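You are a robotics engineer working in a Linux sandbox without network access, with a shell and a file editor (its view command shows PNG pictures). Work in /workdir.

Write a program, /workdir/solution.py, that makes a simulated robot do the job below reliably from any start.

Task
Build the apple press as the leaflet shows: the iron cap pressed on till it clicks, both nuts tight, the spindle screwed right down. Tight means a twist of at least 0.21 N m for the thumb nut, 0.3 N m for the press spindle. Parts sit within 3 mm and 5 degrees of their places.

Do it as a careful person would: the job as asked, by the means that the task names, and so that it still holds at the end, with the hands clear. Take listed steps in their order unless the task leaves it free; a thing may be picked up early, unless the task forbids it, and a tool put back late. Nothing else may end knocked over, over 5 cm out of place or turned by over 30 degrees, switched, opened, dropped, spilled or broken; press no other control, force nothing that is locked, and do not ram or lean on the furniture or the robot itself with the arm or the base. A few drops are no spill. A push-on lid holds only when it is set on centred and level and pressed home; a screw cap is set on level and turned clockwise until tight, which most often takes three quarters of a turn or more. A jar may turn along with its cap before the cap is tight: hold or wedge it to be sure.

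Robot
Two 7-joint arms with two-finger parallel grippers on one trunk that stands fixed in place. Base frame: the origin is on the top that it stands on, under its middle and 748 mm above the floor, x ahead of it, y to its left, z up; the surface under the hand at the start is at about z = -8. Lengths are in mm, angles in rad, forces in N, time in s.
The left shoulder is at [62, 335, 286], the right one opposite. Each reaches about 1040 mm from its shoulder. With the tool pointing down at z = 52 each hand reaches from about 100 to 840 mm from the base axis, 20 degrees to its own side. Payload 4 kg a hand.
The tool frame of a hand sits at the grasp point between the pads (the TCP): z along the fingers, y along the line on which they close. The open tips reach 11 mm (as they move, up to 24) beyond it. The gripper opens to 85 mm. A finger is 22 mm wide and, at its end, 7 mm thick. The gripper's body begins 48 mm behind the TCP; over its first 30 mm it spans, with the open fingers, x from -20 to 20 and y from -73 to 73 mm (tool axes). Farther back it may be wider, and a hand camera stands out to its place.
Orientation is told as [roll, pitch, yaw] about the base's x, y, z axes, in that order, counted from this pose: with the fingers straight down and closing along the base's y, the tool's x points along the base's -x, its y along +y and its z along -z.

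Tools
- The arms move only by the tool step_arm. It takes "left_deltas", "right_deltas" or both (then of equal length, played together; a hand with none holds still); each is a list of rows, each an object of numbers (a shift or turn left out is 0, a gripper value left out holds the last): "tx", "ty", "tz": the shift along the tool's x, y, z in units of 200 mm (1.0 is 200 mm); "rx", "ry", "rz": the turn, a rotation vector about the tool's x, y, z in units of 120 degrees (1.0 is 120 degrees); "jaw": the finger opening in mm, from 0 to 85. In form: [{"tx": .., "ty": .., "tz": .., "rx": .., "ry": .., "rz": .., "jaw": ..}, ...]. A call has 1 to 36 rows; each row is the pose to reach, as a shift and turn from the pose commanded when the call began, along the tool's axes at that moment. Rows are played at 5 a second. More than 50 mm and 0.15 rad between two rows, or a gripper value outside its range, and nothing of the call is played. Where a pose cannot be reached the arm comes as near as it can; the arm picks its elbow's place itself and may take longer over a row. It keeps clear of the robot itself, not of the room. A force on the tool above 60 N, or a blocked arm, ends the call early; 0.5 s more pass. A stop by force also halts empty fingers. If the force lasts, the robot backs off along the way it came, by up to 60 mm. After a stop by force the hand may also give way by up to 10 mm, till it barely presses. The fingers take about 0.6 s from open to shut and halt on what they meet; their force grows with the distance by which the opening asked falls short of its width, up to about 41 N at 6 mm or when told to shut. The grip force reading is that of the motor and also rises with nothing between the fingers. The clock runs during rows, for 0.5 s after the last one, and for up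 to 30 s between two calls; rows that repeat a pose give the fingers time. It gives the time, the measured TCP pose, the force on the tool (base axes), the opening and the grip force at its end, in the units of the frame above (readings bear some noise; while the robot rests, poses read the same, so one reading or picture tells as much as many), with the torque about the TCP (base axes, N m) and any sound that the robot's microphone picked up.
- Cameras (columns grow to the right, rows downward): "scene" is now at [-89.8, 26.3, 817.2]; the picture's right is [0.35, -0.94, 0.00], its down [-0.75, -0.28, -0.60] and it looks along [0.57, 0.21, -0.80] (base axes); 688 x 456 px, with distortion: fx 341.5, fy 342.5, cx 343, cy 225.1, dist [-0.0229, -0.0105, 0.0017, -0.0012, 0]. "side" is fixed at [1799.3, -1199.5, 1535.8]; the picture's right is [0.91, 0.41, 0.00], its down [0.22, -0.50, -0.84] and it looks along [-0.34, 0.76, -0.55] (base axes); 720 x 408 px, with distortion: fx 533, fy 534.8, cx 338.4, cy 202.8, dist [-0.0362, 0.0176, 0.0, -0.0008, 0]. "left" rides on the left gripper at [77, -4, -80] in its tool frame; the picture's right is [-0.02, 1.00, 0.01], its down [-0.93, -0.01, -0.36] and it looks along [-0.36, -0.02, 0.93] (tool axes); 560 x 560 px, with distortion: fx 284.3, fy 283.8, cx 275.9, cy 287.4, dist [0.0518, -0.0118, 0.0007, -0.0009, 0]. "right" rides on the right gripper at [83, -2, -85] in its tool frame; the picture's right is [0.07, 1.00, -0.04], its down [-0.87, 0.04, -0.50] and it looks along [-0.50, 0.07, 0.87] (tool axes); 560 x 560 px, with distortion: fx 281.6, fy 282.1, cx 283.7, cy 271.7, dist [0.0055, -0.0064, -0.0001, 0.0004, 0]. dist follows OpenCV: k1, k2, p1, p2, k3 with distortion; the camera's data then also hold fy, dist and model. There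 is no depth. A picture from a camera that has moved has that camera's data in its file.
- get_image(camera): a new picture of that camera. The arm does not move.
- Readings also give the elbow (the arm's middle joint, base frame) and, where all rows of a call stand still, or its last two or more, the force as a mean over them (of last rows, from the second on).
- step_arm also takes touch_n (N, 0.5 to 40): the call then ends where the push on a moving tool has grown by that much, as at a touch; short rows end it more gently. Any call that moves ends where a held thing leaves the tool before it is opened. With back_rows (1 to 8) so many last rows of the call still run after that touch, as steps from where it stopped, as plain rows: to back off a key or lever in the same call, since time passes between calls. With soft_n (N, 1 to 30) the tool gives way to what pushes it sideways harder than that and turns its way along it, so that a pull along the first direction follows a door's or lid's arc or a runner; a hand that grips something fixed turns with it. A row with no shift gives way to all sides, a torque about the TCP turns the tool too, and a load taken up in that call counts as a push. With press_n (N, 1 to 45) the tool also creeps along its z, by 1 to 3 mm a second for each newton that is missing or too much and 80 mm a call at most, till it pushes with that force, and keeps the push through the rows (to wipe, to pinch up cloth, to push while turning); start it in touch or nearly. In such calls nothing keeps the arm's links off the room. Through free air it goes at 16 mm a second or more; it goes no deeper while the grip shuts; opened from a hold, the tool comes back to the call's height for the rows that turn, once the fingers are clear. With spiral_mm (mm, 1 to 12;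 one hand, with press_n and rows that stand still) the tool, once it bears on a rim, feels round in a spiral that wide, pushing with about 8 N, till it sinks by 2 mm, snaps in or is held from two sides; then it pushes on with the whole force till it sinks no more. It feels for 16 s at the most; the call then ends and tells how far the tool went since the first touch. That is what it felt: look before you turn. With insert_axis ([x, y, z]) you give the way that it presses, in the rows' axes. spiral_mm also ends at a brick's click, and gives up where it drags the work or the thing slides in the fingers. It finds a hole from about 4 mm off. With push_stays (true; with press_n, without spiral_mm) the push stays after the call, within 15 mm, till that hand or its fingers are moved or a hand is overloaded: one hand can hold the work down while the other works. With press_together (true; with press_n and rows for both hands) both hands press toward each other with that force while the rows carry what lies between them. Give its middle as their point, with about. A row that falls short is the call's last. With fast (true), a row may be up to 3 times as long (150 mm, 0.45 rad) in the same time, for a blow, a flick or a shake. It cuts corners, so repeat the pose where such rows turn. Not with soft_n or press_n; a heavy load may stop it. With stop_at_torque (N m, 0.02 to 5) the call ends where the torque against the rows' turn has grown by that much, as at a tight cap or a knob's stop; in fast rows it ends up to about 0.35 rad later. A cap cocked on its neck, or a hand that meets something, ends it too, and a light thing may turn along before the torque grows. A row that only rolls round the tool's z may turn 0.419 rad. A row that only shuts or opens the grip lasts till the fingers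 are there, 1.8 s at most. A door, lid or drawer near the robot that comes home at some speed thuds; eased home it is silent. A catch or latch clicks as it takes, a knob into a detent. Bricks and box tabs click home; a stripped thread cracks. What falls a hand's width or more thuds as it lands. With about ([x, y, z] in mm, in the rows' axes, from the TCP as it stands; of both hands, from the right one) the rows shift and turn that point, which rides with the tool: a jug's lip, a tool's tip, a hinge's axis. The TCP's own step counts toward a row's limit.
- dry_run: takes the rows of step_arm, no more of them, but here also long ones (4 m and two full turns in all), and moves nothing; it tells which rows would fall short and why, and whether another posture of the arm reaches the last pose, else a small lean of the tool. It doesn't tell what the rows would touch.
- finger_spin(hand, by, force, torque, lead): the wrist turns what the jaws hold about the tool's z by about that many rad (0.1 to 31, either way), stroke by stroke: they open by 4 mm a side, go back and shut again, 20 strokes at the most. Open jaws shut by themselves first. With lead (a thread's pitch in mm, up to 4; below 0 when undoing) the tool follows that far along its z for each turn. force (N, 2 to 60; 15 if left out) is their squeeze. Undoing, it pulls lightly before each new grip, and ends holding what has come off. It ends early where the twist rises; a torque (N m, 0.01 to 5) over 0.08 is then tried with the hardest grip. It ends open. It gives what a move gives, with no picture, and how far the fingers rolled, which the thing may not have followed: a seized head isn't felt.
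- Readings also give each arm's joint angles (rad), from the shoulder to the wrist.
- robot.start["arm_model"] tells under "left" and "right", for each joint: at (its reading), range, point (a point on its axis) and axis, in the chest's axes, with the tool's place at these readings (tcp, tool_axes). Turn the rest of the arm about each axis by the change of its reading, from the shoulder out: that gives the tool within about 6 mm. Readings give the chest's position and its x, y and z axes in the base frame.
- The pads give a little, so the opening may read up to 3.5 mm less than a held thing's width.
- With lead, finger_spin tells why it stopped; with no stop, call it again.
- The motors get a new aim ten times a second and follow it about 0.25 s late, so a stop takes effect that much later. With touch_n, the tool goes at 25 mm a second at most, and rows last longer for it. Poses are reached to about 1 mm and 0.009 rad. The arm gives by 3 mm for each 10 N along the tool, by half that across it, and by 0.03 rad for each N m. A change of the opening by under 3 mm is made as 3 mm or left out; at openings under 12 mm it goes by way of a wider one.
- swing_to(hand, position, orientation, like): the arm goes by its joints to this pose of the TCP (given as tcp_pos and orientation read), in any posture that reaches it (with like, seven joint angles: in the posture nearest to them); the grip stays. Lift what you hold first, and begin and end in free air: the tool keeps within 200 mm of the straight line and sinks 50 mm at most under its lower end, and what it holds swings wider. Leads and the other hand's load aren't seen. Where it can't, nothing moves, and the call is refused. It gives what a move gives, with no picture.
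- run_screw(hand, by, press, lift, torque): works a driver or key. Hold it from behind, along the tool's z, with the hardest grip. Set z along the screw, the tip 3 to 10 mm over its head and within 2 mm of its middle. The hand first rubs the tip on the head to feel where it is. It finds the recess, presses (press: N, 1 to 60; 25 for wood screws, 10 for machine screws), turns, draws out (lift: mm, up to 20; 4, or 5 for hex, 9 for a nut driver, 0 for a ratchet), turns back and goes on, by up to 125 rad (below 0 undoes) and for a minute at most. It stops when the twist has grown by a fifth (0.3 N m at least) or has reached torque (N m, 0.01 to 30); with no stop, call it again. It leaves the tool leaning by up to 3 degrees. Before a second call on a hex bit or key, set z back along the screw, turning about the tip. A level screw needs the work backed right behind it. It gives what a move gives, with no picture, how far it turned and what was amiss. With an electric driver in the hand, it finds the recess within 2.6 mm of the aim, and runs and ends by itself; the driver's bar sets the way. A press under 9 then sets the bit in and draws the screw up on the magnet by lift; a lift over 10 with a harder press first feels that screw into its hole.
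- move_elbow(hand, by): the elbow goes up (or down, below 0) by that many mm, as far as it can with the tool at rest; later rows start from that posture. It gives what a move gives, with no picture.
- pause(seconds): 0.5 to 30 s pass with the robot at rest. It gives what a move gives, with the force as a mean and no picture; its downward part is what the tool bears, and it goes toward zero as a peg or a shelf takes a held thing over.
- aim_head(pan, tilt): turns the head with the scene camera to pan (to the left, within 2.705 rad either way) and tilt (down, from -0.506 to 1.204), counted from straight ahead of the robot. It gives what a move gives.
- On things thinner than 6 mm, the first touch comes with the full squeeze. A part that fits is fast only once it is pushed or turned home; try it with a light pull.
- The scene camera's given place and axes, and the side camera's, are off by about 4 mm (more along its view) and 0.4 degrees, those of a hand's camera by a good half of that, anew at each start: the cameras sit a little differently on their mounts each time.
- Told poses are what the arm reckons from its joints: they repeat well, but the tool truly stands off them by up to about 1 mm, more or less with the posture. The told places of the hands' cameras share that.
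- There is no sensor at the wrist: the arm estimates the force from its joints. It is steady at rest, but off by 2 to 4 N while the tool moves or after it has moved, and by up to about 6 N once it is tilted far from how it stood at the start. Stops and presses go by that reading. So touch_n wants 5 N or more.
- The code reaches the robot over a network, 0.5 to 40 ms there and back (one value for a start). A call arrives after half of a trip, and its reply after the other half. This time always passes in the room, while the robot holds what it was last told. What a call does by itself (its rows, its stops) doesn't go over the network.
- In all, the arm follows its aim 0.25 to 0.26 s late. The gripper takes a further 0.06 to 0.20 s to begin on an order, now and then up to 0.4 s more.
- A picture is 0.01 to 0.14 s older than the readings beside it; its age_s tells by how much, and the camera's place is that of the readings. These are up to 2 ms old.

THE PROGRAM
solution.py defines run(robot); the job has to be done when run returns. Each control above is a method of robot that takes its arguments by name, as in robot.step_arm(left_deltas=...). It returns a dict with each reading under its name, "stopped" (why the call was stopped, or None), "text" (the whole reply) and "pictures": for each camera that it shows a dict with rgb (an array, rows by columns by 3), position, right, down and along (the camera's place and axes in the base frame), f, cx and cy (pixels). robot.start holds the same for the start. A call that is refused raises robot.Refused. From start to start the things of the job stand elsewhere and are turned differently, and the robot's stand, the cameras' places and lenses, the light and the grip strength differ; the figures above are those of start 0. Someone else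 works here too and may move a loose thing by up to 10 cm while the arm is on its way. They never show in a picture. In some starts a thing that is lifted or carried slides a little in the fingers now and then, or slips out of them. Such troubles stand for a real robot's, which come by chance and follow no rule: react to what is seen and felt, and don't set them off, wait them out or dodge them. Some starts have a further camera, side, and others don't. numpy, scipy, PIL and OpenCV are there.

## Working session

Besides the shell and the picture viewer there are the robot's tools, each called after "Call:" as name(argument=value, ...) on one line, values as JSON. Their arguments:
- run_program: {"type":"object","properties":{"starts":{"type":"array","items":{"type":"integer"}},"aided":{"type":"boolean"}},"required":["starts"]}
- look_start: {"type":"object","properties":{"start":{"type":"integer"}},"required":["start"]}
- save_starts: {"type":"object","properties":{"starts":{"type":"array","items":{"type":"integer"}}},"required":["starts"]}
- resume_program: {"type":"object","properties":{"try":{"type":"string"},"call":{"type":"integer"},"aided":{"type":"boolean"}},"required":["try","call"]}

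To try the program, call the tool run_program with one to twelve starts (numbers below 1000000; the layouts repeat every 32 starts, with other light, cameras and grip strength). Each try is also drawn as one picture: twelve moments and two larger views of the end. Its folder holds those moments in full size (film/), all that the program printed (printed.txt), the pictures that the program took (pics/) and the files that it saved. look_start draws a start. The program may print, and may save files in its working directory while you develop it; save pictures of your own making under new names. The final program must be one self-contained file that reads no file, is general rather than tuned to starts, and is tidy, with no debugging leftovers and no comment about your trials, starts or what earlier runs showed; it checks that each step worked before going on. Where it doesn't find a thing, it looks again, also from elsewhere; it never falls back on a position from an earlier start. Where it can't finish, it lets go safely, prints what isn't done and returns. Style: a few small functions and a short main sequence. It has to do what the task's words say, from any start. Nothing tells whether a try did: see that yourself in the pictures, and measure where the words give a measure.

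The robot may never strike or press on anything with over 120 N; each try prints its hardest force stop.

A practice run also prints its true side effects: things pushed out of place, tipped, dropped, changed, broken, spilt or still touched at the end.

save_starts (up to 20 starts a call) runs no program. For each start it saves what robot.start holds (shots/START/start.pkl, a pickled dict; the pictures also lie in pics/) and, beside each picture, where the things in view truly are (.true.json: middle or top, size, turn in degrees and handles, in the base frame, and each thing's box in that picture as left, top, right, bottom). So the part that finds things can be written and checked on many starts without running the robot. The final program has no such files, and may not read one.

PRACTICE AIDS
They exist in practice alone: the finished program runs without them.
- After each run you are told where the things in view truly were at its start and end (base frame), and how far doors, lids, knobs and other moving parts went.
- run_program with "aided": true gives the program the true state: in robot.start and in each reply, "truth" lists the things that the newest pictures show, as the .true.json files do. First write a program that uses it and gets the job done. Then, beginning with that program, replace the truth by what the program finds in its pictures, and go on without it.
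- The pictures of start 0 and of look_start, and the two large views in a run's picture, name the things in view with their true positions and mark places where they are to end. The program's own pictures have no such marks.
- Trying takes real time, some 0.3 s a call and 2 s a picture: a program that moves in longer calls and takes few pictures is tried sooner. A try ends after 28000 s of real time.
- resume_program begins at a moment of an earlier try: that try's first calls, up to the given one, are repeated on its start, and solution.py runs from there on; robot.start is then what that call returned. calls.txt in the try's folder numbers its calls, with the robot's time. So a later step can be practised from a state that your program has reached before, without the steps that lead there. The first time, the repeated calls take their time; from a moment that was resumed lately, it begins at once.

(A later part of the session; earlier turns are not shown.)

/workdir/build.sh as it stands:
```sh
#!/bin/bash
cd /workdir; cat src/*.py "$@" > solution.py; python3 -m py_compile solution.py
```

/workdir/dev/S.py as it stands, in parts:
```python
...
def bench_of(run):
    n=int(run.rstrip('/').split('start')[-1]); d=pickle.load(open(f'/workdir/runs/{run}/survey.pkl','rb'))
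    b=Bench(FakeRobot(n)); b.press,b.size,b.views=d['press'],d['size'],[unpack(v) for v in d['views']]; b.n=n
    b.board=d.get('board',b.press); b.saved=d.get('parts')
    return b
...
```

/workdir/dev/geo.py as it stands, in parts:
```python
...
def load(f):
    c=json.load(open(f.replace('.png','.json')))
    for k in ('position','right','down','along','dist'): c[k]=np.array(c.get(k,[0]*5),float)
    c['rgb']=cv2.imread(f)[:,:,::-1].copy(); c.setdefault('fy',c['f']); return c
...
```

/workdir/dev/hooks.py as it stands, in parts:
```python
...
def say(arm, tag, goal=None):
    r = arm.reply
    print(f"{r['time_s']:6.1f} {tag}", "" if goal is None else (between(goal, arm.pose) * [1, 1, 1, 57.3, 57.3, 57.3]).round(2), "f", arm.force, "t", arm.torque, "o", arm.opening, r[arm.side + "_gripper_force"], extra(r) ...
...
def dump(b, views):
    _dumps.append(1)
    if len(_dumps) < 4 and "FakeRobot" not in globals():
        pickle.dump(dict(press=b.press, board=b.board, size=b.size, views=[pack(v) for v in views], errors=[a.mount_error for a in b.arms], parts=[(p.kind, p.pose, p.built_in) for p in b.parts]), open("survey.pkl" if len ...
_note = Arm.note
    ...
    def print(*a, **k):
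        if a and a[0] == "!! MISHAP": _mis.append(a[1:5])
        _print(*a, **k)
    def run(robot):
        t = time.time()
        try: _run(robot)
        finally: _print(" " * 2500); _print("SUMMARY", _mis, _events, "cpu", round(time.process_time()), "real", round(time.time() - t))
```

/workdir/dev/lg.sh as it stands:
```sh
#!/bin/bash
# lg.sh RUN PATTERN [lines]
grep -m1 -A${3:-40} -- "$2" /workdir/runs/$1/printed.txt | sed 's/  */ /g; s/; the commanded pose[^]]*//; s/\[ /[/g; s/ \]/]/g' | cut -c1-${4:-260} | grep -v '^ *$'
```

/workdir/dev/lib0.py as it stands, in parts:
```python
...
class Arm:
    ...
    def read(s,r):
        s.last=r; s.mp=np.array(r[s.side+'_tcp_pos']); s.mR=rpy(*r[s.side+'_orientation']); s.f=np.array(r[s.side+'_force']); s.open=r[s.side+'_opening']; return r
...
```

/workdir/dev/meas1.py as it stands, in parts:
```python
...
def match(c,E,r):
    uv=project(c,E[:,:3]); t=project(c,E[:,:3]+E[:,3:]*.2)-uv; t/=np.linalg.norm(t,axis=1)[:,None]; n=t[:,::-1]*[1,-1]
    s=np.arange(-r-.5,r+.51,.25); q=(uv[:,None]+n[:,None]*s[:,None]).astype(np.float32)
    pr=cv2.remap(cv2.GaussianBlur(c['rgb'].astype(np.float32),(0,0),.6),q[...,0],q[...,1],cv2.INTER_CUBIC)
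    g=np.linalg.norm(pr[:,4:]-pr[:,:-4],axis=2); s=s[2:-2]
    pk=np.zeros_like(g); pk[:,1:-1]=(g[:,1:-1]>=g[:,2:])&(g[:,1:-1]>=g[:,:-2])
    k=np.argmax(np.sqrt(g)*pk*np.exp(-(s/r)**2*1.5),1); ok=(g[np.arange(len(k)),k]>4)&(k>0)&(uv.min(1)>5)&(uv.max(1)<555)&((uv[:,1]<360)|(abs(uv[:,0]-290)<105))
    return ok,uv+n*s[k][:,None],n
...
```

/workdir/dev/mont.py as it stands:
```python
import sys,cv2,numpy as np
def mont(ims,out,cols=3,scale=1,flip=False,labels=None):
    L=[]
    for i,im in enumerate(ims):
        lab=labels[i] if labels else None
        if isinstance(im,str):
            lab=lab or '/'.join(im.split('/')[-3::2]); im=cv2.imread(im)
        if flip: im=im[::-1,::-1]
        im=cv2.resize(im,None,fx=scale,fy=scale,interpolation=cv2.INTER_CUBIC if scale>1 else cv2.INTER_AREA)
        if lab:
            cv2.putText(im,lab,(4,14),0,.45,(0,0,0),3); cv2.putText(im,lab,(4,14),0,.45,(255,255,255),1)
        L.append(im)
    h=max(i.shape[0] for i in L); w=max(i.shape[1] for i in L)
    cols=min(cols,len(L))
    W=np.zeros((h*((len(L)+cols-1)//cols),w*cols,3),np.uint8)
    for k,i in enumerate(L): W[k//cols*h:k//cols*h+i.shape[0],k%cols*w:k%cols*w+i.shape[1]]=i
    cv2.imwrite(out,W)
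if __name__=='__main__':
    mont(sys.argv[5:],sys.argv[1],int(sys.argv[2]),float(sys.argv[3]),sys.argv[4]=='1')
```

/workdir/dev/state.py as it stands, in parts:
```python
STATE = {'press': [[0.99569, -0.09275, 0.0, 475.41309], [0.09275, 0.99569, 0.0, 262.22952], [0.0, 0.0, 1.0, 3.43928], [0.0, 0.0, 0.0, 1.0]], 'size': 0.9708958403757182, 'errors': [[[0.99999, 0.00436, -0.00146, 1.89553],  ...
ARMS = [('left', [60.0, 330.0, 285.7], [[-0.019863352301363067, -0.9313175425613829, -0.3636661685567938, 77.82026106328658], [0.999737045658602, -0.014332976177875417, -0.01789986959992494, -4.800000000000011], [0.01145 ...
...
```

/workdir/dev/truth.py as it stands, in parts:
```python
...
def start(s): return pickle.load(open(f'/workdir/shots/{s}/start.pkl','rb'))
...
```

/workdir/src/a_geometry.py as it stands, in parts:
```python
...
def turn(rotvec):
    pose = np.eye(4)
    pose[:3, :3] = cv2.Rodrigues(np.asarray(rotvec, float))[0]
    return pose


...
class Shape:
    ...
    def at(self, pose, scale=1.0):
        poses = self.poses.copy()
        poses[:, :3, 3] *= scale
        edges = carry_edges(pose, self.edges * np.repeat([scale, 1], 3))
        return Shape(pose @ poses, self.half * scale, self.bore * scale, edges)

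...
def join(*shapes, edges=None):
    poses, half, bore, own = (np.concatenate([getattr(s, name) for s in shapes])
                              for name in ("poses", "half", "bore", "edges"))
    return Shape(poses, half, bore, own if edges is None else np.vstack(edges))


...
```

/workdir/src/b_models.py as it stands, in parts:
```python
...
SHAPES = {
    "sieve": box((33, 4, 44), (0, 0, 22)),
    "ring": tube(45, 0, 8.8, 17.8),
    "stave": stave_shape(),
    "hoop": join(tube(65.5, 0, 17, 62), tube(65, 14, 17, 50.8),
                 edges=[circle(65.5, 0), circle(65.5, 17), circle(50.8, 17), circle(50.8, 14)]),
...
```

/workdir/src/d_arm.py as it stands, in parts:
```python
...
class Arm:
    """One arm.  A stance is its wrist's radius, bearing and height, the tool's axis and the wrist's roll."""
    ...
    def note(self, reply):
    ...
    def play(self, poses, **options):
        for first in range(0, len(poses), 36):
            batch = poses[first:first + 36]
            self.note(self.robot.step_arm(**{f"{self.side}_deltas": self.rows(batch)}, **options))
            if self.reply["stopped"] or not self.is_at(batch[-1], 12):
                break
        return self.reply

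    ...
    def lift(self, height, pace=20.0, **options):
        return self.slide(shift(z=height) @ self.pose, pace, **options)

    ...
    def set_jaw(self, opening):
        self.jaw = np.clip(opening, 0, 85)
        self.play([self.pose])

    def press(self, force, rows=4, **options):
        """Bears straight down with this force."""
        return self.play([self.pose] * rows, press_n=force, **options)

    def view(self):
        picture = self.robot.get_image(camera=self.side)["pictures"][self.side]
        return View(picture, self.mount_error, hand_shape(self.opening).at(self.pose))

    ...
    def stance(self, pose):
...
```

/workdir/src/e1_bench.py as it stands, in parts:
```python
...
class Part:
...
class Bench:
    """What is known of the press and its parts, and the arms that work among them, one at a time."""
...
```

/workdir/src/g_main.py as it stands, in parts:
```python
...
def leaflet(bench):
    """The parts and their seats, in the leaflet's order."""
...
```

```bash
cd /workdir && grep -B12 -A14 -m1 "MISHAP" runs/021_start40/printed.txt | sed 's/  */ /g; s/; the commanded pose[^]]*//' | cut -c1-200; echo; for s in 44 66; do grep -B7 -A4 "MISHAP 17 1" runs/021_start$s/printed.txt | sed 's/  */ /g; s/; the commanded pose[^]]*//' | cut -c1-250; echo; done; grep -B22 "MISHAP 16 1" runs/021_start45/printed.txt | sed 's/  */ /g; s/; the commanded pose[^]]*//' | cut -c1-200
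```

```text
 down [-0.83 -0.57 -0.64 0.3 0.16 0.94]
 seated [ 0. -0.65 0.05 0.14 -0.27 -0.16] (0.58, 92)
== stave left 0 0 0.0 True
 pregrasp [-0.79 -0.4 0.02 0.05 0.01 -0.31] (0.62, 92)
 367.9 at [-0.25 -0.07 -0.07 -0.1 0.08 -0.12] f [0.7 0.9 1.4] t [-0.12 0.23 -0.02] o 25.7 0.0 []
 369.0 shut 8.8 [-0.05 -0.57 0.43 -0.02 -0.16 0.05] f [-0.5 -0.3 2.7] t [0.15 0.35 0.05] o 9.0 29.7 []
 hold [ 1.28 0.46 -0.01 0.01 -0.08 0.13] 0.78 0.78
 host [ 0.34 0.02 0.27 0. 0. -0.01] (0.71, 888)
 down [ 0.1 -0.36 0.48 0.01 0.08 -0.19] [0.7 1.3 7.9]
 seated [-0.24 2.18 0.05 2.17 0.08 1.15] (0.23, 93)
 seated [ 0.16 1.22 -0.26 -0.15 -1.53 -0.05] (0.38, 169)
 seated [-1.13 1.1 -0.42 -0.15 -0.15 0.2 ] (0.41, 260)
!! MISHAP 7 1 Failed('the stave does not sit in its place') 392.8 []
 gone stave 0.31 [579.47 268.63 88.23]
 found stave 0.38 [604. -44. 9. 4. 125. 125.]
== stave left 0 0 0.0 True
 pregrasp [-0.04 -0.51 0. -0.01 -0.01 -0.01] (0.58, 92)
 470.4 at [ 0.36 -0.01 0.42 0.13 -0.34 0. ] f [-0.6 0.6 0.9] t [-0.02 -0.04 0.08] o 26.5 0.2 []
 471.6 shut 8.8 [ 0.36 -0.01 0.22 0.12 -0.4 -0. ] f [-0.8 1. 1.6] t [-0.06 -0.07 0.06] o 9.0 29.9 []
 480.1 travel off [ 3.79 1.45 26.54 -0.15 -1.42 0.3 ] f [-2.1 1.4 43.8] t [0.13 0.25 0.11] o 9.0 29.7 []
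!! MISHAP 7 2 Failed('stopped in row 8 (left hand): the force on the tool passed its limit at 83 N (the readings are from after the stop)]
 hold [-0.07 0.1 -0.03 -0.22 0.24 0.13] 0.35 0.35
 host [ 0.14 -0.52 2.89 0. -0. 0.09] (0.68, 448)
 down [-0.15 -0.55 -2.64 0.08 -0.11 -0.27] [-1. 0.2 1.5]
 gone stave 0.23 [495.45 -78.65 60.37]
 gone stave 0.37 [607.38 11.38 8.7 ]
 found stave 0.39 [498. -88. 2. -2. -1. 83.]

1141.7 stroke 1.69 2.1 f [ 2.3 -1.5 0. ] t [ 0.23 0.06 -0.2 ] o 28.1 36.9 ['stopped in row 2 (left hand): the torque grew by the amount asked]
1142.5 stroke 1.71 1.9 f [-0.1 0.2 0.4] t [-0.19 -0.14 -0.14] o 28.3 36.8 ['stopped in row 2 (left hand): the torque grew by the amount asked]
1143.3 stroke 1.73 1.6 f [ 1. 0. -0.5] t [-0.08 -0.13 -0.13] o 28.3 36.8 ['stopped in row 2 (left hand): the torque grew by the amount asked]
1145.3 stroke 2.19 0.7 f [1. 0. 0.4] t [ 0.11 -0.07 -0.18] o 28.1 37.1 ['stopped in row 6 (left hand): the torque grew by the amount asked]
0.28 0.26 seated [-0.96 -0.46 -0.19 0.03 -0.01 -0.01] (0.2, 73)
 seated [-1.01 -0.21 -0.53 -0.22 -0.42 -0. ] (0.23, 142)
 seated [-0.81 -0.03 -0.63 -0.06 -0.48 -0.01] (0.22, 212)
!! MISHAP 17 1 Failed('the nut does not sit in its place') 1162.5 []
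 gone spindle 0.36 [534.59 483.08 16.93]
 found spindle 0.36 [523. 541. 1. 74. 9. 7.]
== nut left 1 0 0.0 True
 pregrasp [-0.25 0.08 -0.03 0. 0.03 -0.03] (0.64, 76)

1114.1 stroke 2.86 4.8 f [-0.2 -9. 4.5] t [-0.39 -0.05 0.19] o 27.6 22.3 []
 host [-0.16 1.05 -0.37 0. 0. 0.14] (0.62, 437)
 stands [-0.24 -0.49 5.69 0.15 -0.16 49.87] [-0.53 -0.13 0.5 0.06 -0.2 -0. ] (0.54, 76) [0.78 1.74]
1130.5 stroke -2.43 5.4 f [ 0. -0.3 2.5] t [0.04 0.17 0.09] o 28.3 22.7 ['stopped in row 4 (left hand): the torque grew by the amount asked]
1135.8 stroke 0.76 1.1 f [-2.1 -2.2 1.4] t [0.03 0.15 0.2 ] o 28.3 22.2 []
0.04 0.18 0.22 0.22 0.22 0.16 0.26 0.29 0.34 0.28 0.02 -0.04 0.27 0.19 0.20 0.17 0.16 0.36 0.38 0.44 0.37 0.44 host [-0.24 0.73 -0.41 0. 0. 0.13] (0.61, 493)
 stands [-0.02 -0.05 1.53 0.02 -0.04 80.22] [-0.05 0.02 0.14 -0.01 -0.04 0. ] (0.15, 74) [3.78 1.6 ]
!! MISHAP 17 1 Failed('the nut has not taken the thread') 1167.0 []
 gone nut 0.19 [551.19 -82.27 187.48]
 gone spindle 0.35 [259.75 228.97 15.5 ]
 found spindle 0.35 [204. 206. 11. 52. 82. 85.]
!! MISHAP 17 2 Failed('no loose nut is to be seen') 1219.2 []

 host [-0.19 0.12 -0.1 0. 0. -0.17] (0.62, 755)
 stands [ 0.18 -0.19 5.03 -0.19 0.09 -168.47] [-0.14 0.22 0.95 -0.07 -0.12 0. ] (0.67, 76) [-0.62 -0.53]
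 802.8 stroke 0.30 4.1 f [-1.7 1.8 3.9] t [-0.03 -0.18 0.03] o 28.4 21.6 []
 807.1 stroke 2.85 2.9 f [-2.6 3.8 4.1] t [ 0.03 -0.11 -0.05] o 28.4 21.5 []
 host [-0.18 -0. 0.06 0. 0. -0.15] (0.62, 743)
 stands [ 0.25 -0.31 3.91 -0.16 0.14 -137.61] [ 0.03 0.4 1.05 -0.15 -0.08 -0. ] (0.69, 76) [-0.14 -0.79]
 828.5 stroke 0.29 2.4 f [0.7 2.4 4. ] t [ 0.02 -0.47 -0.03] o 28.4 22.2 []
 832.8 stroke 2.84 1.1 f [-2. 3.6 3.7] t [ 0.03 -0.35 0.03] o 28.1 21.8 []
 host [-0.34 0.14 -0.2 0. 0. -0.21] (0.62, 711)
 stands [ 0.28 -0.3 2.59 -0.12 0.17 -107.26] [ 0.21 0.35 1.28 -0.18 0. -0. ] (0.63, 76) [-0.32 -0.96]
 852.1 stroke 0.28 0.9 f [-2.5 3.7 1.6] t [ 0.07 -0.28 0.02] o 28.1 21.9 []
-0.07 0.01 0.07 0.09 0.15 0.00 0.21 0.08 0.07 -0.18 -0.05 -0.06 -0.08 0.11 -0.15 -0.06 -0.04 -0.13 -0.11 0.00 0.01 -0.10 host [-0.64 -0.04 -0.18 0. 0. -0.19] (0.6, 652)
 stands [ 0.19 -0.36 1.43 0.04 0.2 -77.21] [ 0.39 0.1 1.46 -0.09 0.17 0. ] (0.62, 76) [ 0.39 -0.83]
0.09 -0.05 -0.02 -0.21 0.04 0.19 0.00 -0.07 0.06 -0.16 -0.17 -0.12 -0.05 0.04 -0.03 0.17 -0.10 -0.17 -0.03 -0.08 -0.25 -0.14 -0.09 -0.08 -0.07 0.00 -0.09 -0.02 -0.09 0.00 -0.08 -0.17 -0.27 -0.07 -0.04
 stands [ 0.2 -0.49 1.85 0.21 0.17 -46.73] [ 0.5 -0.19 1.82 0.12 0.24 0. ] (0.66, 76) [-1.14 -0.27]
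 934.5 stroke -0.64 1.1 f [1.3 3.1 4.2] t [-0.12 -0.31 0.07] o 27.5 21.8 []
-0.09 -0.09 -0.12 -0.07 -0.09 0.05 0.13 0.00 -0.03 0.01 -0.23 -0.01 0.07 -0.15 -0.24 -0.05 -0.06 -0.01 -0.12 0.06 0.09 0.13 0.06 0.18 0.05 0.12 0.28 0.21 0.13 -0.10 0.12 -0.18 host [-0.92 -1.46 -0.19 
 stands [ 0.07 0.23 -0.6 -0.16 0.1 -16.3 ] [ 0. 0.24 1.66 -0.17 0.08 -0. ] (0.64, 70) [ 2.37 -0.32]
0.20 0.05 0.05 0.10 -0.06 -0.12 0.15 0.13 -0.16 -0.13 0.28 0.22 0.20 -0.03 0.17 0.16 0.00 0.04 0.17 0.09 0.03 0.15 0.01 0.21 0.07 0.18 0.01 0.15 0.34 0.12 0.07 -0.14 -0.19 0.16 0.23 0.01 0.09 -0.17 0.
 stands [-0.2 0.33 -2.05 -0.15 -0.01 13.63] [-0.12 0.37 -0.29 -0.15 0. -0. ] (0.47, 72) [ 4.84 -0.79]
0.22 0.03 0.28 0.25 0.11 0.04 -0.07 -0.11 0.27 0.44 0.28 0.32 0.15 0.12 -0.10 -0.05 0.29 0.20 0.30 0.11 0.11 0.09 0.10 0.28 0.23 0.18 -0.02 -0.12 0.01 0.31 0.36 0.25 0.21 0.04 0.18 -0.19 -0.15 ** 1057
-0.14 stopped in row 1 (left hand): the held thing left the tool] (0.09, 528)
!! MISHAP 16 1 Failed('the press is no longer where it was') 1087.6 []
```

```bash
cd /workdir && sed -n '/== nut/,/MISHAP/p' runs/021_start42/printed.txt | sed -n '22,31p' | sed 's/  */ /g; s/0\././g' | cut -c1-420; grep -n "get_image" runs/021_start42/calls.txt | awk '$2>680 && $2<925' | tr '\n' ';'; python3 - <<'E'
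import json,glob
for f in sorted(glob.glob('/workdir/runs/021_start42/pics/*.json'))[68:72]:
    d=json.load(open(f)); print(f[-14:],list(d)[:30] if 'k' not in globals() else ''); k=1
E
grep -c get_image runs/021_start42/calls.txt; ls runs/021_start42/pics/*.png | wc -l
```

```text
 host [ .08 -.8 .17 . . -.11] (.58, 674)
 stands [ -. .24 1.29 -.06 -.21 -16.96] [-.08 -.22 -.94 .14 -.06 . ] (.65, 76) [.53 .13]
.03 .09 .06 .09 .01 .03 .01 .11 781.7 stroke -.97 1.1 f [-1.8 -6.5 4.7] t [-.16 .05 .14] o 29.6 38.8 []
.06 .06 .05 .03 .07 .10 .05 .07 .07 .01 .09 .03 .15 .09 .06 .05 -.04 .10 .09 .07 .17 .00 .15 .09 .03 .08 .03 .01 .03 -.06 .00 .07 host [ .35 -.72 .11 . . -.13] (.58, 742)
 stands [ -.28 .46 -.48 -.05 -.25 -131.04] [-.16 -.51 -1.06 .17 -.12 . ] (.61, 76) [ .24 -.18]
.05 .07 .04 .13 .07 .05 .03 .07 .03 .02 .08 .09 .03 -.04 .12 .08 .01 -.04 -.12 .04 .04 .03 .05 .03 -.02 .03 .08 .10 .09 .04 .08 .00 .03 -.02 -.01 .04 -.01 .04 .06 .11 .15 .08 .14 .03 .00 .01 .00 .07 host [ 1.14 -1.44 .02 . . -.15] (.59, 704)
 stands [ -.04 .06 -1.77 -.02 -.04 -10.01] [-.06 -.05 -.47 .02 -.03 -. ] (.25, 78) [.5 .07]
.00 .11 .02 .06 .05 .02 .15 -.01 .03 .06 .07 -.01 .02 .06 -.03 .00 -.03 .00 .01 -.01 .05 .02 .08 .02 -.02 .01 .03 .04 -.01 -.04 .02 -.01 .07 .00 -.02 .11 .06 -.10 .07 -.10 .00 .01 .11 .04 .03 .11 .06 .00 host [ 1.45 -.2 .24 . . -.16] (.21, 786)
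!! MISHAP 16 1 Failed('the press is no longer where it was') 917.7 []
== nut left 0 0 .0 True
360:360 701.0 s get_image;368:368 724.6 s get_image;376:376 748.4 s get_image;384:384 772.0 s get_image;431:431 816.9 s get_image;485:485 866.1 s get_image;539:539 915.3 s get_image;/350_left.json ['position', 'right', 'down', 'along', 'f', 'cx', 'cy', 'fy', 'dist', 'model', 'age_s']
/364_left.json 
367_right.json 
374_right.json 
142
146
```

```bash
cd /workdir && cat > dev/at.py <<'E'
# at.py RUN t0 t1 [x0,y0,x1,y1] [scale] [cols]: the pictures taken between two times -> view/a.png
import sys,glob,cv2
sys.path.insert(0,'/workdir/dev')
from mont import mont
def pics(run,t0,t1):
    T=[float(l.split()[1]) for l in open(f'/workdir/runs/{run}/calls.txt') if 'get_image' in l]
    F=sorted((f for f in glob.glob(f'/workdir/runs/{run}/pics/*.png') if '/000_' not in f),key=lambda f:int(f.split('/')[-1].split('_')[0]))
    return [(t,f) for t,f in zip(T,F) if t0<=t<=t1]
if __name__=='__main__':
    a=sys.argv[1:]+[None]*3; P=pics(a[0],float(a[1]),float(a[2])); x0,y0,x1,y1=map(int,(a[3] or '0,0,560,560').split(','))
    mont([cv2.imread(f)[y0:y1,x0:x1] for t,f in P],'/workdir/view/a.png',int(a[5] or 4),float(a[4] or .7),labels=[f"{t} {f.split('/')[-1]}" for t,f in P])
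E
python3 dev/at.py 021_start42 770 920 0,0,560,560 0.8
```

```text
(no output)
```

View /workdir/view/a.png

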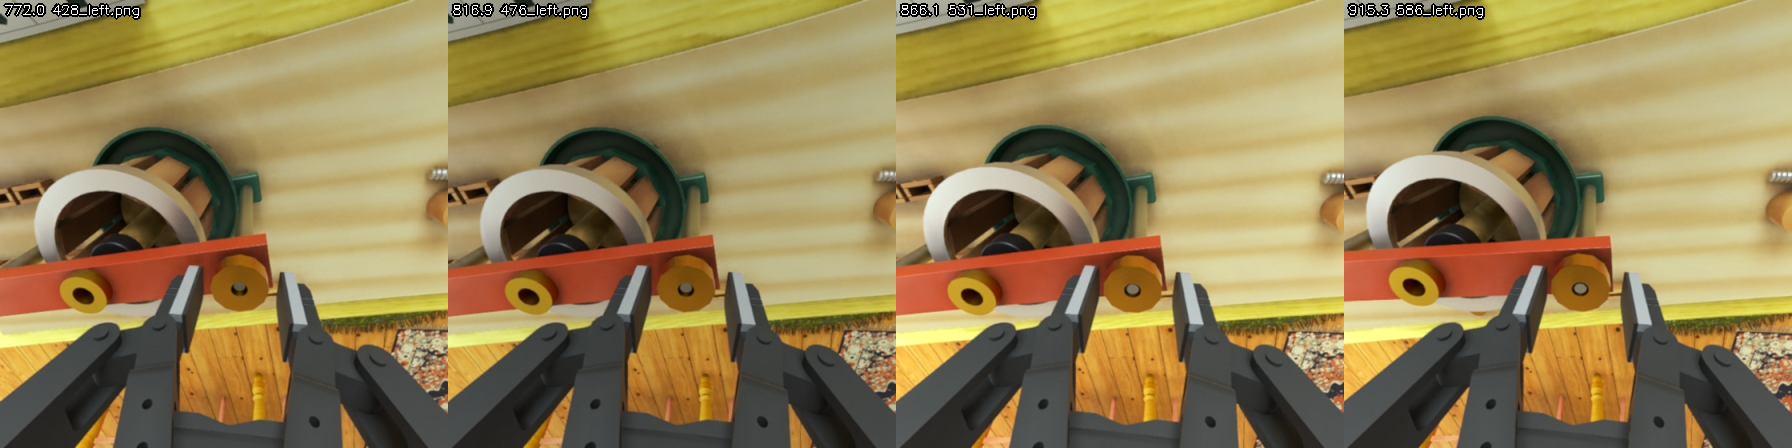

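```bash
cd /workdir && grep -l finger_spin dev/*.py runs/*/calls.txt; python3 - <<'E'
import re,glob,numpy as np
for f in sorted(glob.glob('/workdir/runs/019*/printed.txt')+glob.glob('/workdir/runs/021*/printed.txt')):
    s=open(f).read()
    for seg in s.split('== ')[1:]:
        if 'stroke' not in seg: continue
        T=[float(x) for l in seg.split('\n') if re.match(r'-?\d\.\d\d ',l) for x in re.match(r'((-?\d\.\d\d )+)',l).group(1).split()]
        St=np.array([[float(x) for x in (m[0]+' '+m[1]).split()] for m in re.findall(r'stroke .*? f \[(.*?)\] t \[(.*?)\]',seg)])
        H=[m.split()[2] for m in re.findall(r'stands \[(.*?)\]',seg)]
        print(f[14:25],seg[:9],'n',len(T),'sd %.2f'%np.std(T[:-5] or [0]),'stops',seg.count('torque grew'),'tz %.2f±%.2f'%(St[:,5].mean(),St[:,5].std()),'F %.0f'%np.hypot(St[:,0],St[:,1]).max(),' '.join(H),'|',' '.join('%d'%(100*t) for t in T[-9:]))
E
grep -B32 "MISHAP 17 1" runs/021_start44/printed.txt | head -26 | grep -v host | sed 's/  */ /g; s/; the commanded pose[^]]*//; s/(left hand): the torque grew by the amount asked//' | cut -c1-130
```

```text
runs/013_start0/calls.txt
019_start32 nut left  n 75 sd 0.07 stops 0 tz 0.13±0.08 F 6 8.04 6.9 4.97 4.32 3.21 1.96 0.95 | 7 13 4 17 31 33 20 57 54
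019_start32 nut left  n 58 sd 0.11 stops 0 tz 0.06±0.06 F 3 7.79 6.54 5.43 4.53 2.91 2.24 0.96 | 39 36 43 55 31 44 36 48 69
019_start32 spindle l n 32 sd 0.14 stops 0 tz 0.09±0.08 F 3 18.83 16.42 13.77 11.74 9.03 6.69 3.93 2.16 | 39 32 38 47 42 37 22 53 56
019_start33 nut left  n 24 sd 0.12 stops 0 tz 0.02±0.05 F 4 7.81 6.33 5.28 3.76 3.51 2.2 0.54 | -1 -7 -19 -18 -14 4 8 46 52
019_start33 nut left  n 57 sd 0.07 stops 0 tz -0.01±0.05 F 5 7.6 6.19 4.49 3.55 2.65 1.62 0.11 | -7 -9 -3 8 8 21 24 38 46
019_start35 nut left  n 37 sd 0.08 stops 0 tz 0.12±0.09 F 11 8.07 6.4 5.71 4.56 3.6 3.16 1.96 0.54 | 0 9 16 28 31 45 35 43 46
019_start35 nut left  n 45 sd 0.09 stops 0 tz 0.08±0.06 F 8 7.25 6.24 4.73 4.32 3.69 2.39 1.63 0.29 | 19 14 28 34 22 20 24 43 50
021_start42 nut left  n 136 sd 0.05 stops 0 tz 0.08±0.05 F 8 5.84 4.8 3.11 1.29 -0.48 -1.77 | -10 0 1 11 4 3 11 6 0
021_start43 nut left  n 48 sd 0.06 stops 0 tz 0.01±0.07 F 15 6.64 5.03 2.82 1.2 3.12 | -1 1 1 -9 1 -1 -5 -4 -9
021_start44 nut left  n 2 sd 0.00 stops 7 tz -0.09±0.09 F 11 6.63 6.19 5.6 5.02 4.98 4.2 | 30 38
021_start44 nut left  n 2 sd 0.00 stops 7 tz -0.11±0.08 F 10 6.23 5.6 4.95 4.13 3.47 3.77 | 28 26
021_start44 nut left  n 202 sd 0.16 stops 1 tz -0.08±0.11 F 3 0.32 0.35 1.09 1.54 -0.76 | 42 37 11 4 23 38 23 15 0
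021_start45 nut left  n 199 sd 0.14 stops 0 tz -0.00±0.07 F 6 7.48 6.17 5.03 3.91 2.59 1.43 1.85 -0.6 -2.05 | 31 36 25 21 4 18 -19 -15 -14
021_start65 nut left  n 37 sd 0.09 stops 0 tz -0.10±0.09 F 13 7.09 5.75 4.68 3.38 1.69 | -21 -15 -20 -3 -22 -18 -27 -12 -14
021_start66 nut left  n 16 sd 0.11 stops 0 tz 0.12±0.10 F 11 8. 7.12 6.18 5.39 4.84 3.79 2.78 1.67 | -2 27 11 22 23 1 34 45 50
021_start66 nut left  n 22 sd 0.10 stops 1 tz 0.07±0.06 F 9 8.25 7.57 7.14 6.63 6.26 6.06 6.02 5.69 1.53 | 19 20 17 16 36 38 44 37 44
 stands [ 0.07 0.05 6.23 -0. 0.04 81.17] [ 0.06 -0.06 -0.01 0.02 0.03 0. ] (0.66, 76) [-0.45 0.07]
1014.4 stroke 0.30 5.6 f [ 3.4 -2. 6. ] t [-0.03 0.05 0.09] o 28.3 36.8 []
1018.8 stroke 2.85 5.1 f [ 4.1 -2.3 2.9] t [-0.04 0.05 -0.12] o 28.3 37.2 []
 stands [ 0.18 0.08 5.6 0.08 0.09 112.05] [ 0.01 -0.19 0.4 0.1 -0.01 0. ] (0.65, 76) [-0.66 0.33]
1038.2 stroke 0.29 4.9 f [ 1. -0.8 3. ] t [-0.04 0.14 -0.07] o 28.3 36.7 []
1042.9 stroke 2.86 4.3 f [ 2.7 -0.9 3.2] t [-0.23 -0.13 -0.08] o 28.1 36.8 []
 stands [ 0.18 0.05 4.95 0.15 0.01 141.85] [-0.11 -0.15 0.64 0.05 -0.1 0. ] (0.65, 76) [-0.03 0.03]
1062.4 stroke 0.28 4.5 f [3. 0.1 4.2] t [-0.08 0.04 -0.09] o 28.1 36.5 []
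1066.7 stroke 2.88 3.8 f [ 9. -3.1 4. ] t [-0.02 0.09 -0.09] o 28.1 36.4 []
 stands [ 0.22 0.07 4.13 0.23 -0.02 171.02] [-0.21 -0.1 0.33 -0. -0.15 0. ] (0.62, 76) [-0.6 0.11]
1086.4 stroke 0.30 3.5 f [ 4.4 -2.6 4. ] t [-0.09 -0.22 -0.05] o 28.1 36.9 []
1090.7 stroke 2.85 3.1 f [ 8.5 -5.3 3.7] t [ 0.22 -0.25 -0.11] o 28.1 36.8 []
 stands [ 0.28 0.1 3.47 -0.24 0.07 -157.74] [-0.3 0.01 0.17 -0.08 -0.16 -0. ] (0.6, 76) [-0.98 0.44]
1110.3 stroke 0.28 2.4 f [ 7.2 -0.7 3. ] t [-0.17 -0.04 -0.18] o 28.8 37.2 []
1116.2 stroke 2.87 1.8 f [10.1 -2.5 3.4] t [-0.2 -0.39 -0.01] o 28.8 37.8 []
 stands [ 0.19 0.2 3.77 -0.12 0.01 -127.88] [-0.28 0.03 1.96 -0.05 -0.08 -0. ] (0.45, 76) [-0.63 0.14]
1135.7 stroke 0.30 3.3 f [ 9.6 -1.9 4.2] t [ 0.11 -0.02 -0.14] o 28.8 37.1 []
1139.2 stroke 1.59 2.4 f [2.8 0.3 0.6] t [-0.1 0.22 -0.31] o 28.1 37.1 ['stopped in row 11 ]
1140.0 stroke 1.64 2.4 f [3.7 0.3 0. ] t [-0.21 0.4 -0.2 ] o 28.1 36.1 ['stopped in row 2 ]
1140.9 stroke 1.67 2.3 f [2.7 0.9 0.4] t [-0.15 0.23 -0.16] o 28.1 36.5 ['stopped in row 2 ]
1141.7 stroke 1.69 2.1 f [ 2.3 -1.5 0. ] t [ 0.23 0.06 -0.2 ] o 28.1 36.9 ['stopped in row 2 ]
```

```bash
cd /workdir && grep -n -i "spin \|rolled\|twist" runs/013_start0/printed.txt | sed 's/  */ /g' | cut -c1-420 | head -12; grep -B1 -A1 finger_spin runs/013_start0/calls.txt | tr '\n' ';'; sed -n '/== nut/,/MISHAP/p' runs/021_start45/printed.txt | grep '^-\?0\.' | head -5 | sed 's/ *host.*//; s/0\.0\?//g; s/\*\*.*//'
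```

```text
19: 522.8 spin [ -0.47 0.34 6.35 -0.02 0.11 -179.65] f [2.1 0. 0.5] t [0.05 0.32 0.07] o 42.4 0.2 ['fingers rolled: 3.142', 'strokes: 2']
20: 543.0 spin [ -0.17 0.44 5.35 0.2 -0.09 179.97] f [ 1. -0.2 1. ] t [0.14 0.07 0.04] o 42.0 0.1 ['fingers rolled: 3.142', 'strokes: 3']
21: 562.3 spin [ -0.17 0.54 5.15 -0.35 0.71 -179.88] f [ 1. 0.1 -0.6] t [0.06 0.27 0.07] o 42.0 0.1 ['fingers rolled: 3.142', 'strokes: 3']
22: 581.3 spin [ -0.37 0.44 4.35 -0.1 -0.75 179.86] f [ 1.8 -0.5 0.2] t [0.12 0.13 0.03] o 42.0 0.1 ['fingers rolled: 3.142', 'strokes: 3']
305 513.8 s get_image;306 522.8 s finger_spin;307 522.8 s get_image;308 543.0 s finger_spin;309 543.0 s get_image;310 562.3 s finger_spin;311 562.3 s get_image;312 581.3 s finger_spin;313 581.3 s get_image;-7 1 7 9 15 0 21 8 7 -18 -5 -6 -8 11 -15 -6 -4 -13 -11 0 1 -10
9 -5 -2 -21 4 19 0 -7 6 -16 -17 -12 -5 4 -3 17 -10 -17 -3 -8 -25 -14 -9 -8 -7 0 -9 -2 -9 0 -8 -17 -27 -7 -4 -3 -9 -13 -29 -12 8 -8 -7 -5 -6 12 -11 6
-9 -9 -12 -7 -9 5 13 0 -3 1 -23 -1 7 -15 -24 -5 -6 -1 -12 6 9 13 6 18 5 12 28 21 13 -10 12 -18
20 5 5 10 -6 -12 15 13 -16 -13 28 22 20 -3 17 16 0 4 17 9 3 15 1 21 7 18 1 15 34 12 7 -14 -19 16 23 1 9 -17 21 11 8 7 15 -2 15 6 -4 -10 24 32 17 1 19 1 17 20 23 11 5
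22 3 28 25 11 4 -7 -11 27 44 28 32 15 12 -10 -5 29 20 30 11 11 9 10 28 23 18 -2 -12 1 31 36 25 21 4 18 -19 -15   
```

```bash
cd /workdir && python3 dev/at.py 021_start45 840 1090 120,220,420,470 1.2 5
```

```text
(no output)
```

View /workdir/view/a.png

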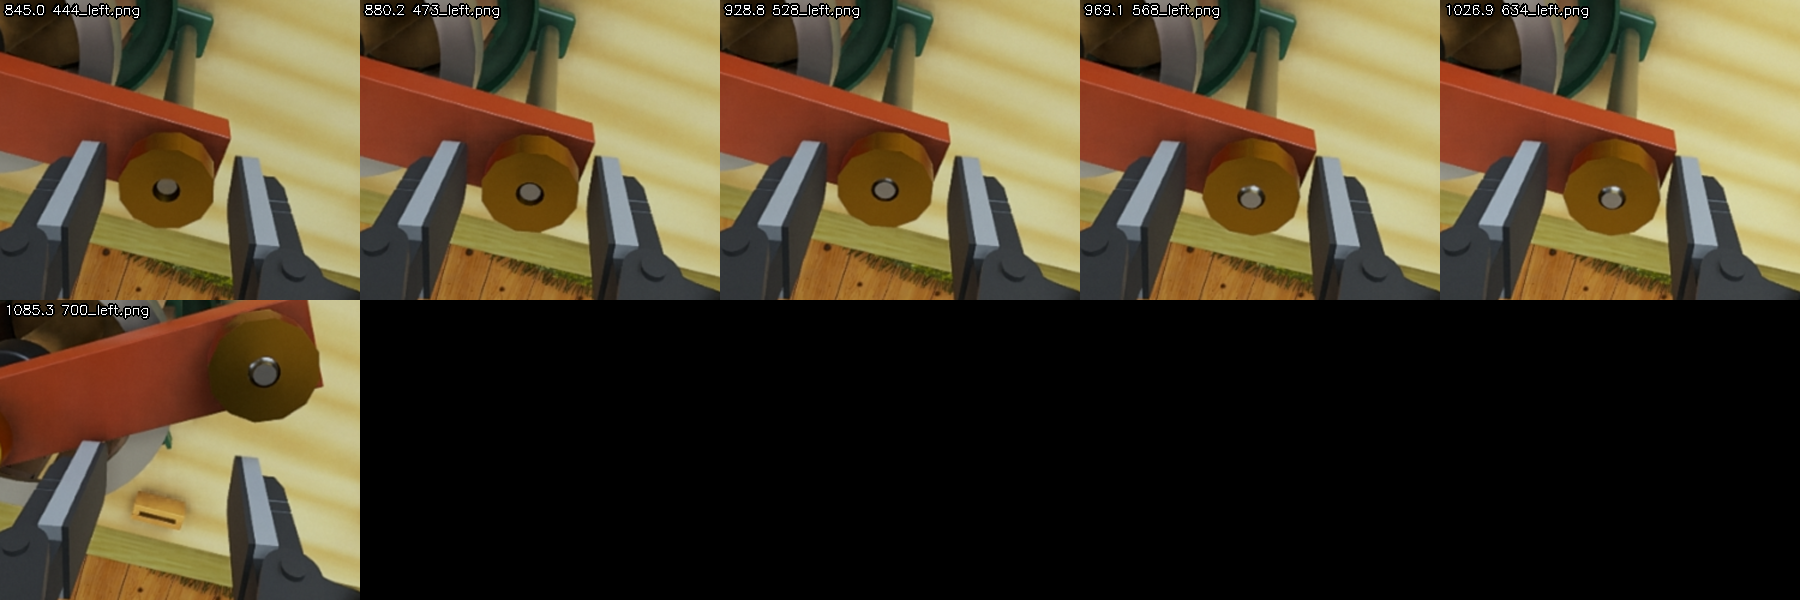

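```bash
cd /workdir && cat > dev/restore.py <<'E'
# restore.py RUN STEP [survey] > state.py : bench as it is before that step of the leaflet
from S import *
run,step=sys.argv[1],int(sys.argv[2]); b=bench_of(run)
d=pickle.load(open(f'/workdir/runs/{run}/{(sys.argv[3:] or ["survey"])[0]}.pkl','rb')); b.press=d['press']
L=leaflet(b); parts=[(k,s.pose.round(5).tolist(),True) for k,s in L[:step]]
for kind in SHAPES:
    n=sum(k==kind for k,_ in L[step:])
    P=sorted((p for k,p,built in d['parts'] if k==kind and not built),key=lambda p:-norm(p[:3,3]-b.press[:3,3]))[:n]
    parts+=[(kind,p.round(5).tolist(),False) for p in P]
print("STATE =",dict(press=b.press.tolist(),board=b.board.tolist(),size=float(b.size),errors=[e.tolist() for e in d['errors']],parts=parts))
def mount(side):
    c=json.load(open(f'/workdir/runs/{run}/pics/000_{side}.json')) if glob.glob(f'/workdir/runs/{run}/pics/000_{side}.json') else None
    return c
M=d.get('mounts') or [a.mount for a in Bench(type('R',(),dict(start=start(b.n)))).arms]
print("ARMS =",[(a.side,a.shoulder.tolist(),m.tolist()) for a,m in zip(b.arms,M)])
print('''
def restore(robot, side="left"):
    def init(self, robot, side):
        _, shoulder, mount = ARMS[side == "right"]
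        self.robot, self.side, self.shoulder, self.mount = robot, side, np.array(shoulder), np.array(mount)
        self.mount_error, self.heard_click = np.array(STATE["errors"][side == "right"]), False
        self.note(robot.start); self.jaw = 0 if robot.start[side + "_gripper_force"] > 15 else min(self.opening, 85)
    Arm.__init__ = init
    b = Bench(robot); b.press, b.board, b.size = np.array(STATE["press"]), np.array(STATE["board"]), STATE["size"]
    for k, p, built in STATE["parts"]:
        b.parts.append(Part(k, np.array(p), b.size)); b.parts[-1].built_in = built
    b.arm = b.arms[side == "right"]
    return b
''')
E
dev/lg.sh 021_start45 "== nut" 9 150; awk '$2>700 && $2<850' runs/021_start45/calls.txt | awk '{printf "%s:%s%s ",$1,$2,($4=="get_image"?"P":"")}'
```

```text
== nut left 0 0 0.0 True
 pregrasp [-0.28 -0.31 0. 0.02 0.02 -0.] (0.53, 89)
 712.9 at [0.36 0.53 -0.85 -0.33 0.04 -0.15] f [-1.8 0.4 -0.2] t [-0.23 -0.4 -0.2] o 45.2 0.1 []
 714.0 shut 27.6 [0.16 0.53 -0.85 -0.28 0.01 -0.15] f [-1.9 0.5 -0.2] t [-0.23 -0.41 -0.2] o 28.4 21.6 []
 hold [0.27 0.15 -0.75 -0.03 -0.29 -0.] 0.62 0.61
 host [0.22 -0.16 -0.09 0. 0. 0.08] (0.64, 566)
 down [0.13 -0.16 8.73 -0.24 0.02 -0.17] [-0.7 0.8 -1.1]
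 733.7 stroke 2.06 7.9 f [-2.4 2.3 2.4] t [-0.2 -0.47 0.13] o 28.4 22.2 []
 735.4 stroke 2.84 7.7 f [-1. 0.6 2.4] t [-0.01 -0.32 -0.01] o 28.4 21.9 []
 host [-0.21 0.03 0.06 0. 0. -0.16] (0.62, 758)
350:701.1 351:701.1P 352:710.3 353:710.3P 354:711.5 355:712.9 356:714.0 357:716.1 358:724.1 359:724.1P 360:725.2 361:725.9 362:726.6 363:728.4 364:733.7 365:735.4 366:736.7 367:744.5 368:747.6 369:747.6P 370:748.5 371:749.4 372:754.8 373:759.1 374:760.4 375:768.1 376:771.2 377:771.2P 378:772.1 379:773.0 380:778.4 381:783.5 382:784.8 383:792.5 384:795.6 385:795.7P 386:796.6 387:797.5 388:802.8 389:807.1 390:808.5 391:816.2 392:819.3 393:819.3P 394:820.2 395:821.1 396:828.5 397:832.8 398:834.1 399:841.9 400:845.0 401:845.0P 402:845.9 403:846.8 
```

Call:
save_starts(starts=[40,44,45,66])

```text
shots/40: start.pkl, pics/000_scene.true.json, pics/000_right.true.json, pics/000_left.true.json, pics/000_side.true.json
shots/44: start.pkl, pics/000_scene.true.json, pics/000_right.true.json, pics/000_left.true.json, pics/000_side.true.json
shots/45: start.pkl, pics/000_scene.true.json, pics/000_right.true.json, pics/000_left.true.json, pics/000_side.true.json
shots/66: start.pkl, pics/000_scene.true.json, pics/000_right.true.json, pics/000_left.true.json, pics/000_side.true.json
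```

```bash
cd /workdir && sed -i 's/errors=\[a.mount_error for a in b.arms\], parts/errors=[a.mount_error for a in b.arms], mounts=[a.mount for a in b.arms], parts/' dev/hooks.py && cd dev && python3 restore.py 021_start45 16 > state.py && cat > x8.py <<'E'
def run(robot):
    b = restore(robot); a = b.arm
    def tz(): return int(round(100 * a.torque[2]))
    def roll(x, **o): a.play([a.pose @ turn(Z * s) for s in np.linspace(0, x, int(abs(x) / 0.14) + 2)[1:]], **o); return tz()
    def rest(): a.note(robot.pause(seconds=0.5)); return tz()
    def jaw(j): a.set_jaw(j); return tz()
    print("rest", [rest() for _ in range(3)], "jaw", [jaw(j) for j in (50, 40, 50, 40)], "roll", [(roll(0.05), rest(), jaw(40 + 8 * (k % 2 == 0))) for k in range(6)])
    roll(2.5)
    for k in range(3):
        t = a.reply["time_s"]
        a.note(robot.finger_spin(hand="left", by=20, force=40, torque=0.35, lead=1.25)); a.jaw = a.opening
        say(a, f"spin {a.reply['time_s'] - t:.0f}s {a.pose[:3, 3]} {a.stance(a.pose)[6]:.2f}"); a.view()
    for step in (0.03, 0.12):
        print("grip", tz(), jaw(0), a.opening, "steps", [(roll(step), a.opening) for _ in range(10)], "rest", rest(), rest(), "open", jaw(40))
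        roll(-10 * step)
    print("undo", tz(), jaw(0), [(roll(-0.04), a.opening) for _ in range(16)], "open", jaw(40)); a.view()
    a.lift(40)
E
cd .. && sed -i 's/_print(" " \* 2500); /_print(" " * 2500 * ("STATE" not in globals())); /' dev/hooks.py && ./build.sh dev/state.py dev/x8.py dev/hooks.py
```

```text
(no output)
```

Call:
resume_program(try="021_start45", call=402)

```text
start 45: the program ran to its end; ended at 1106 s after 82 calls; force stops 0; side effects: none; picture: runs/023_start45/film.png
truly, at the start (base frame, mm): oak stave middle [277.0, -197.0, 62.0], turned -148.0 degrees; oak stave middle [321.0, -188.0, 62.0], turned 40.0 degrees; oak stave middle [353.0, -158.0, 62.0], turned 43.0 degrees; oak stave middle [385.0, -128.0, 62.0], turned -137.0 degrees; oak stave middle [410.0, -83.0, 62.0], turned -136.0 degrees; oak stave middle [204.0, -133.0, 62.0], turned -150.0 degrees; oak stave middle [252.0, -115.0, 62.0], turned -137.0 degrees; oak stave middle [284.0, -85.0, 62.0], turned -134.0 degrees; oak stave middle [303.0, -31.0, 62.0], turned -119.0 degrees; oak stave middle [348.0, -25.0, 62.0], turned 46.0 degrees; drain ring middle [704.0, 135.0, 11.0], turned 7.0 degrees; spout sieve middle [683.0, 45.0, 28.0], turned -146.0 degrees; basket hoop middle [607.0, 216.0, 15.0], turned -118.0 degrees; wooden plunger middle [658.0, 431.0, 58.0], turned 145.0 degrees; cross beam middle [336.0, -259.0, 18.0], turned 44.0 degrees; iron cap middle [853.0, 211.0, 14.0], turned 169.0 degrees
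truly, at the end (base frame, mm): oak stave middle [500.0, 7.0, 89.0], turned -173.0 degrees; oak stave middle [545.0, 48.0, 89.0], turned 79.0 degrees; oak stave middle [540.0, 80.0, 89.0], turned -65.0 degrees; oak stave middle [519.0, 103.0, 89.0], turned 151.0 degrees; oak stave middle [459.0, 96.0, 89.0], turned 43.0 degrees; oak stave middle [528.0, 21.0, 89.0], turned -137.0 degrees; oak stave middle [468.0, 13.0, 89.0], turned 151.0 degrees; oak stave middle [447.0, 37.0, 89.0], turned -65.0 degrees; oak stave middle [443.0, 68.0, 89.0], turned 79.0 degrees; oak stave middle [487.0, 109.0, 89.0], turned 7.0 degrees; drain ring middle [495.0, 58.0, 38.0], turned 61.0 degrees; spout sieve middle [551.0, -3.0, 55.0], turned 43.0 degrees; basket hoop middle [494.0, 58.0, 138.0], turned -173.0 degrees; wooden plunger middle [494.0, 59.0, 98.0], turned -11.0 degrees; cross beam middle [494.0, 59.0, 183.0], turned 42.0 degrees; iron cap middle [494.0, 59.0, 152.0], turned -117.0 degrees
rest [-5, -5, -5] jaw [-5, -5, -5, -5] roll [(3, 3, 3), (-13, -13, -14), (4, 3, 3), (4, 3, 0), (-8, -7, 1), (-10, -9, -9)]
 938.1 spin 66s [561.3 121.5 211.5] -2.89  f [-1.1  0.3 -0.7] t [-0.31 -0.15 -0.19] o 43.5 0.1 ['fingers rolled: 16.057', 'strokes: 6']
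1003.2 spin 65s [560.7 121.6 211.3] 0.93  f [ 0.5 -0.5 -2.7] t [-0.05  0.07 -0.15] o 43.2 0.1 ['fingers rolled: 6.999', 'strokes: 7', 'stopped: the twist at the wrist rose to the torque asked for']
1065.5 spin 62s [561.3 121.  209.3] 2.63  f [ 0.6 -1.  -1.6] t [ 0.08  0.01 -0.09] o 42.8 0.0 ['fingers rolled: 9.023', 'strokes: 7']
grip -9 -11 27.5 steps [(2, 27.5), (17, 28.1), (27, 28.1), (13, 28.1), (8, 28.4), (24, 28.4), (14, 28.4), (11, 28.4), (8, 28.4), (3, 28.4)] rest -7 -2 open -10
grip 1 1 27.5 steps [(18, 28.1), (-20, 28.4), (7, 28.4), (8, 28.1), (25, 28.1), (0, 28.4), (10, 28.4), (8, 28.1), (1, 27.5), (24, 28.1)] rest 20 19 open -28
undo -2 7 [(-39, 28.1), (-13, 28.1), (-22, 28.4), (-45, 28.4), (-20, 28.4), (-23, 28.4), (-38, 28.4), (-42, 28.4), (-7, 28.4), (-14, 28.1), (-11, 28.1), (-41, 27.5), (-37, 27.5), (-40, 27.5), (-43, 27.5), (-38, 28.1)] open -22

SUMMARY [] [] cpu 1 real 662
```

```bash
cd /workdir && ls runs | tail -3; ls runs/023_start45/pics/*.png runs/023_start45/film | tr '\n' ' '; python3 dev/mont.py view/a.png 4 0.8 0 $(ls runs/023_start45/pics/*left.png | tail -4)
```

```text
021_start65
021_start66
023_start45
runs/023_start45/pics/475_left.png runs/023_start45/pics/478_left.png runs/023_start45/pics/481_left.png runs/023_start45/pics/530_left.png  runs/023_start45/film: 00_0s.png 01_39s.png 02_74s.png 03_100s.png 04_163s.png 05_217s.png 06_302s.png 07_385s.png 08_518s.png 09_639s.png 10_842s.png 11_1106s.png 
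```

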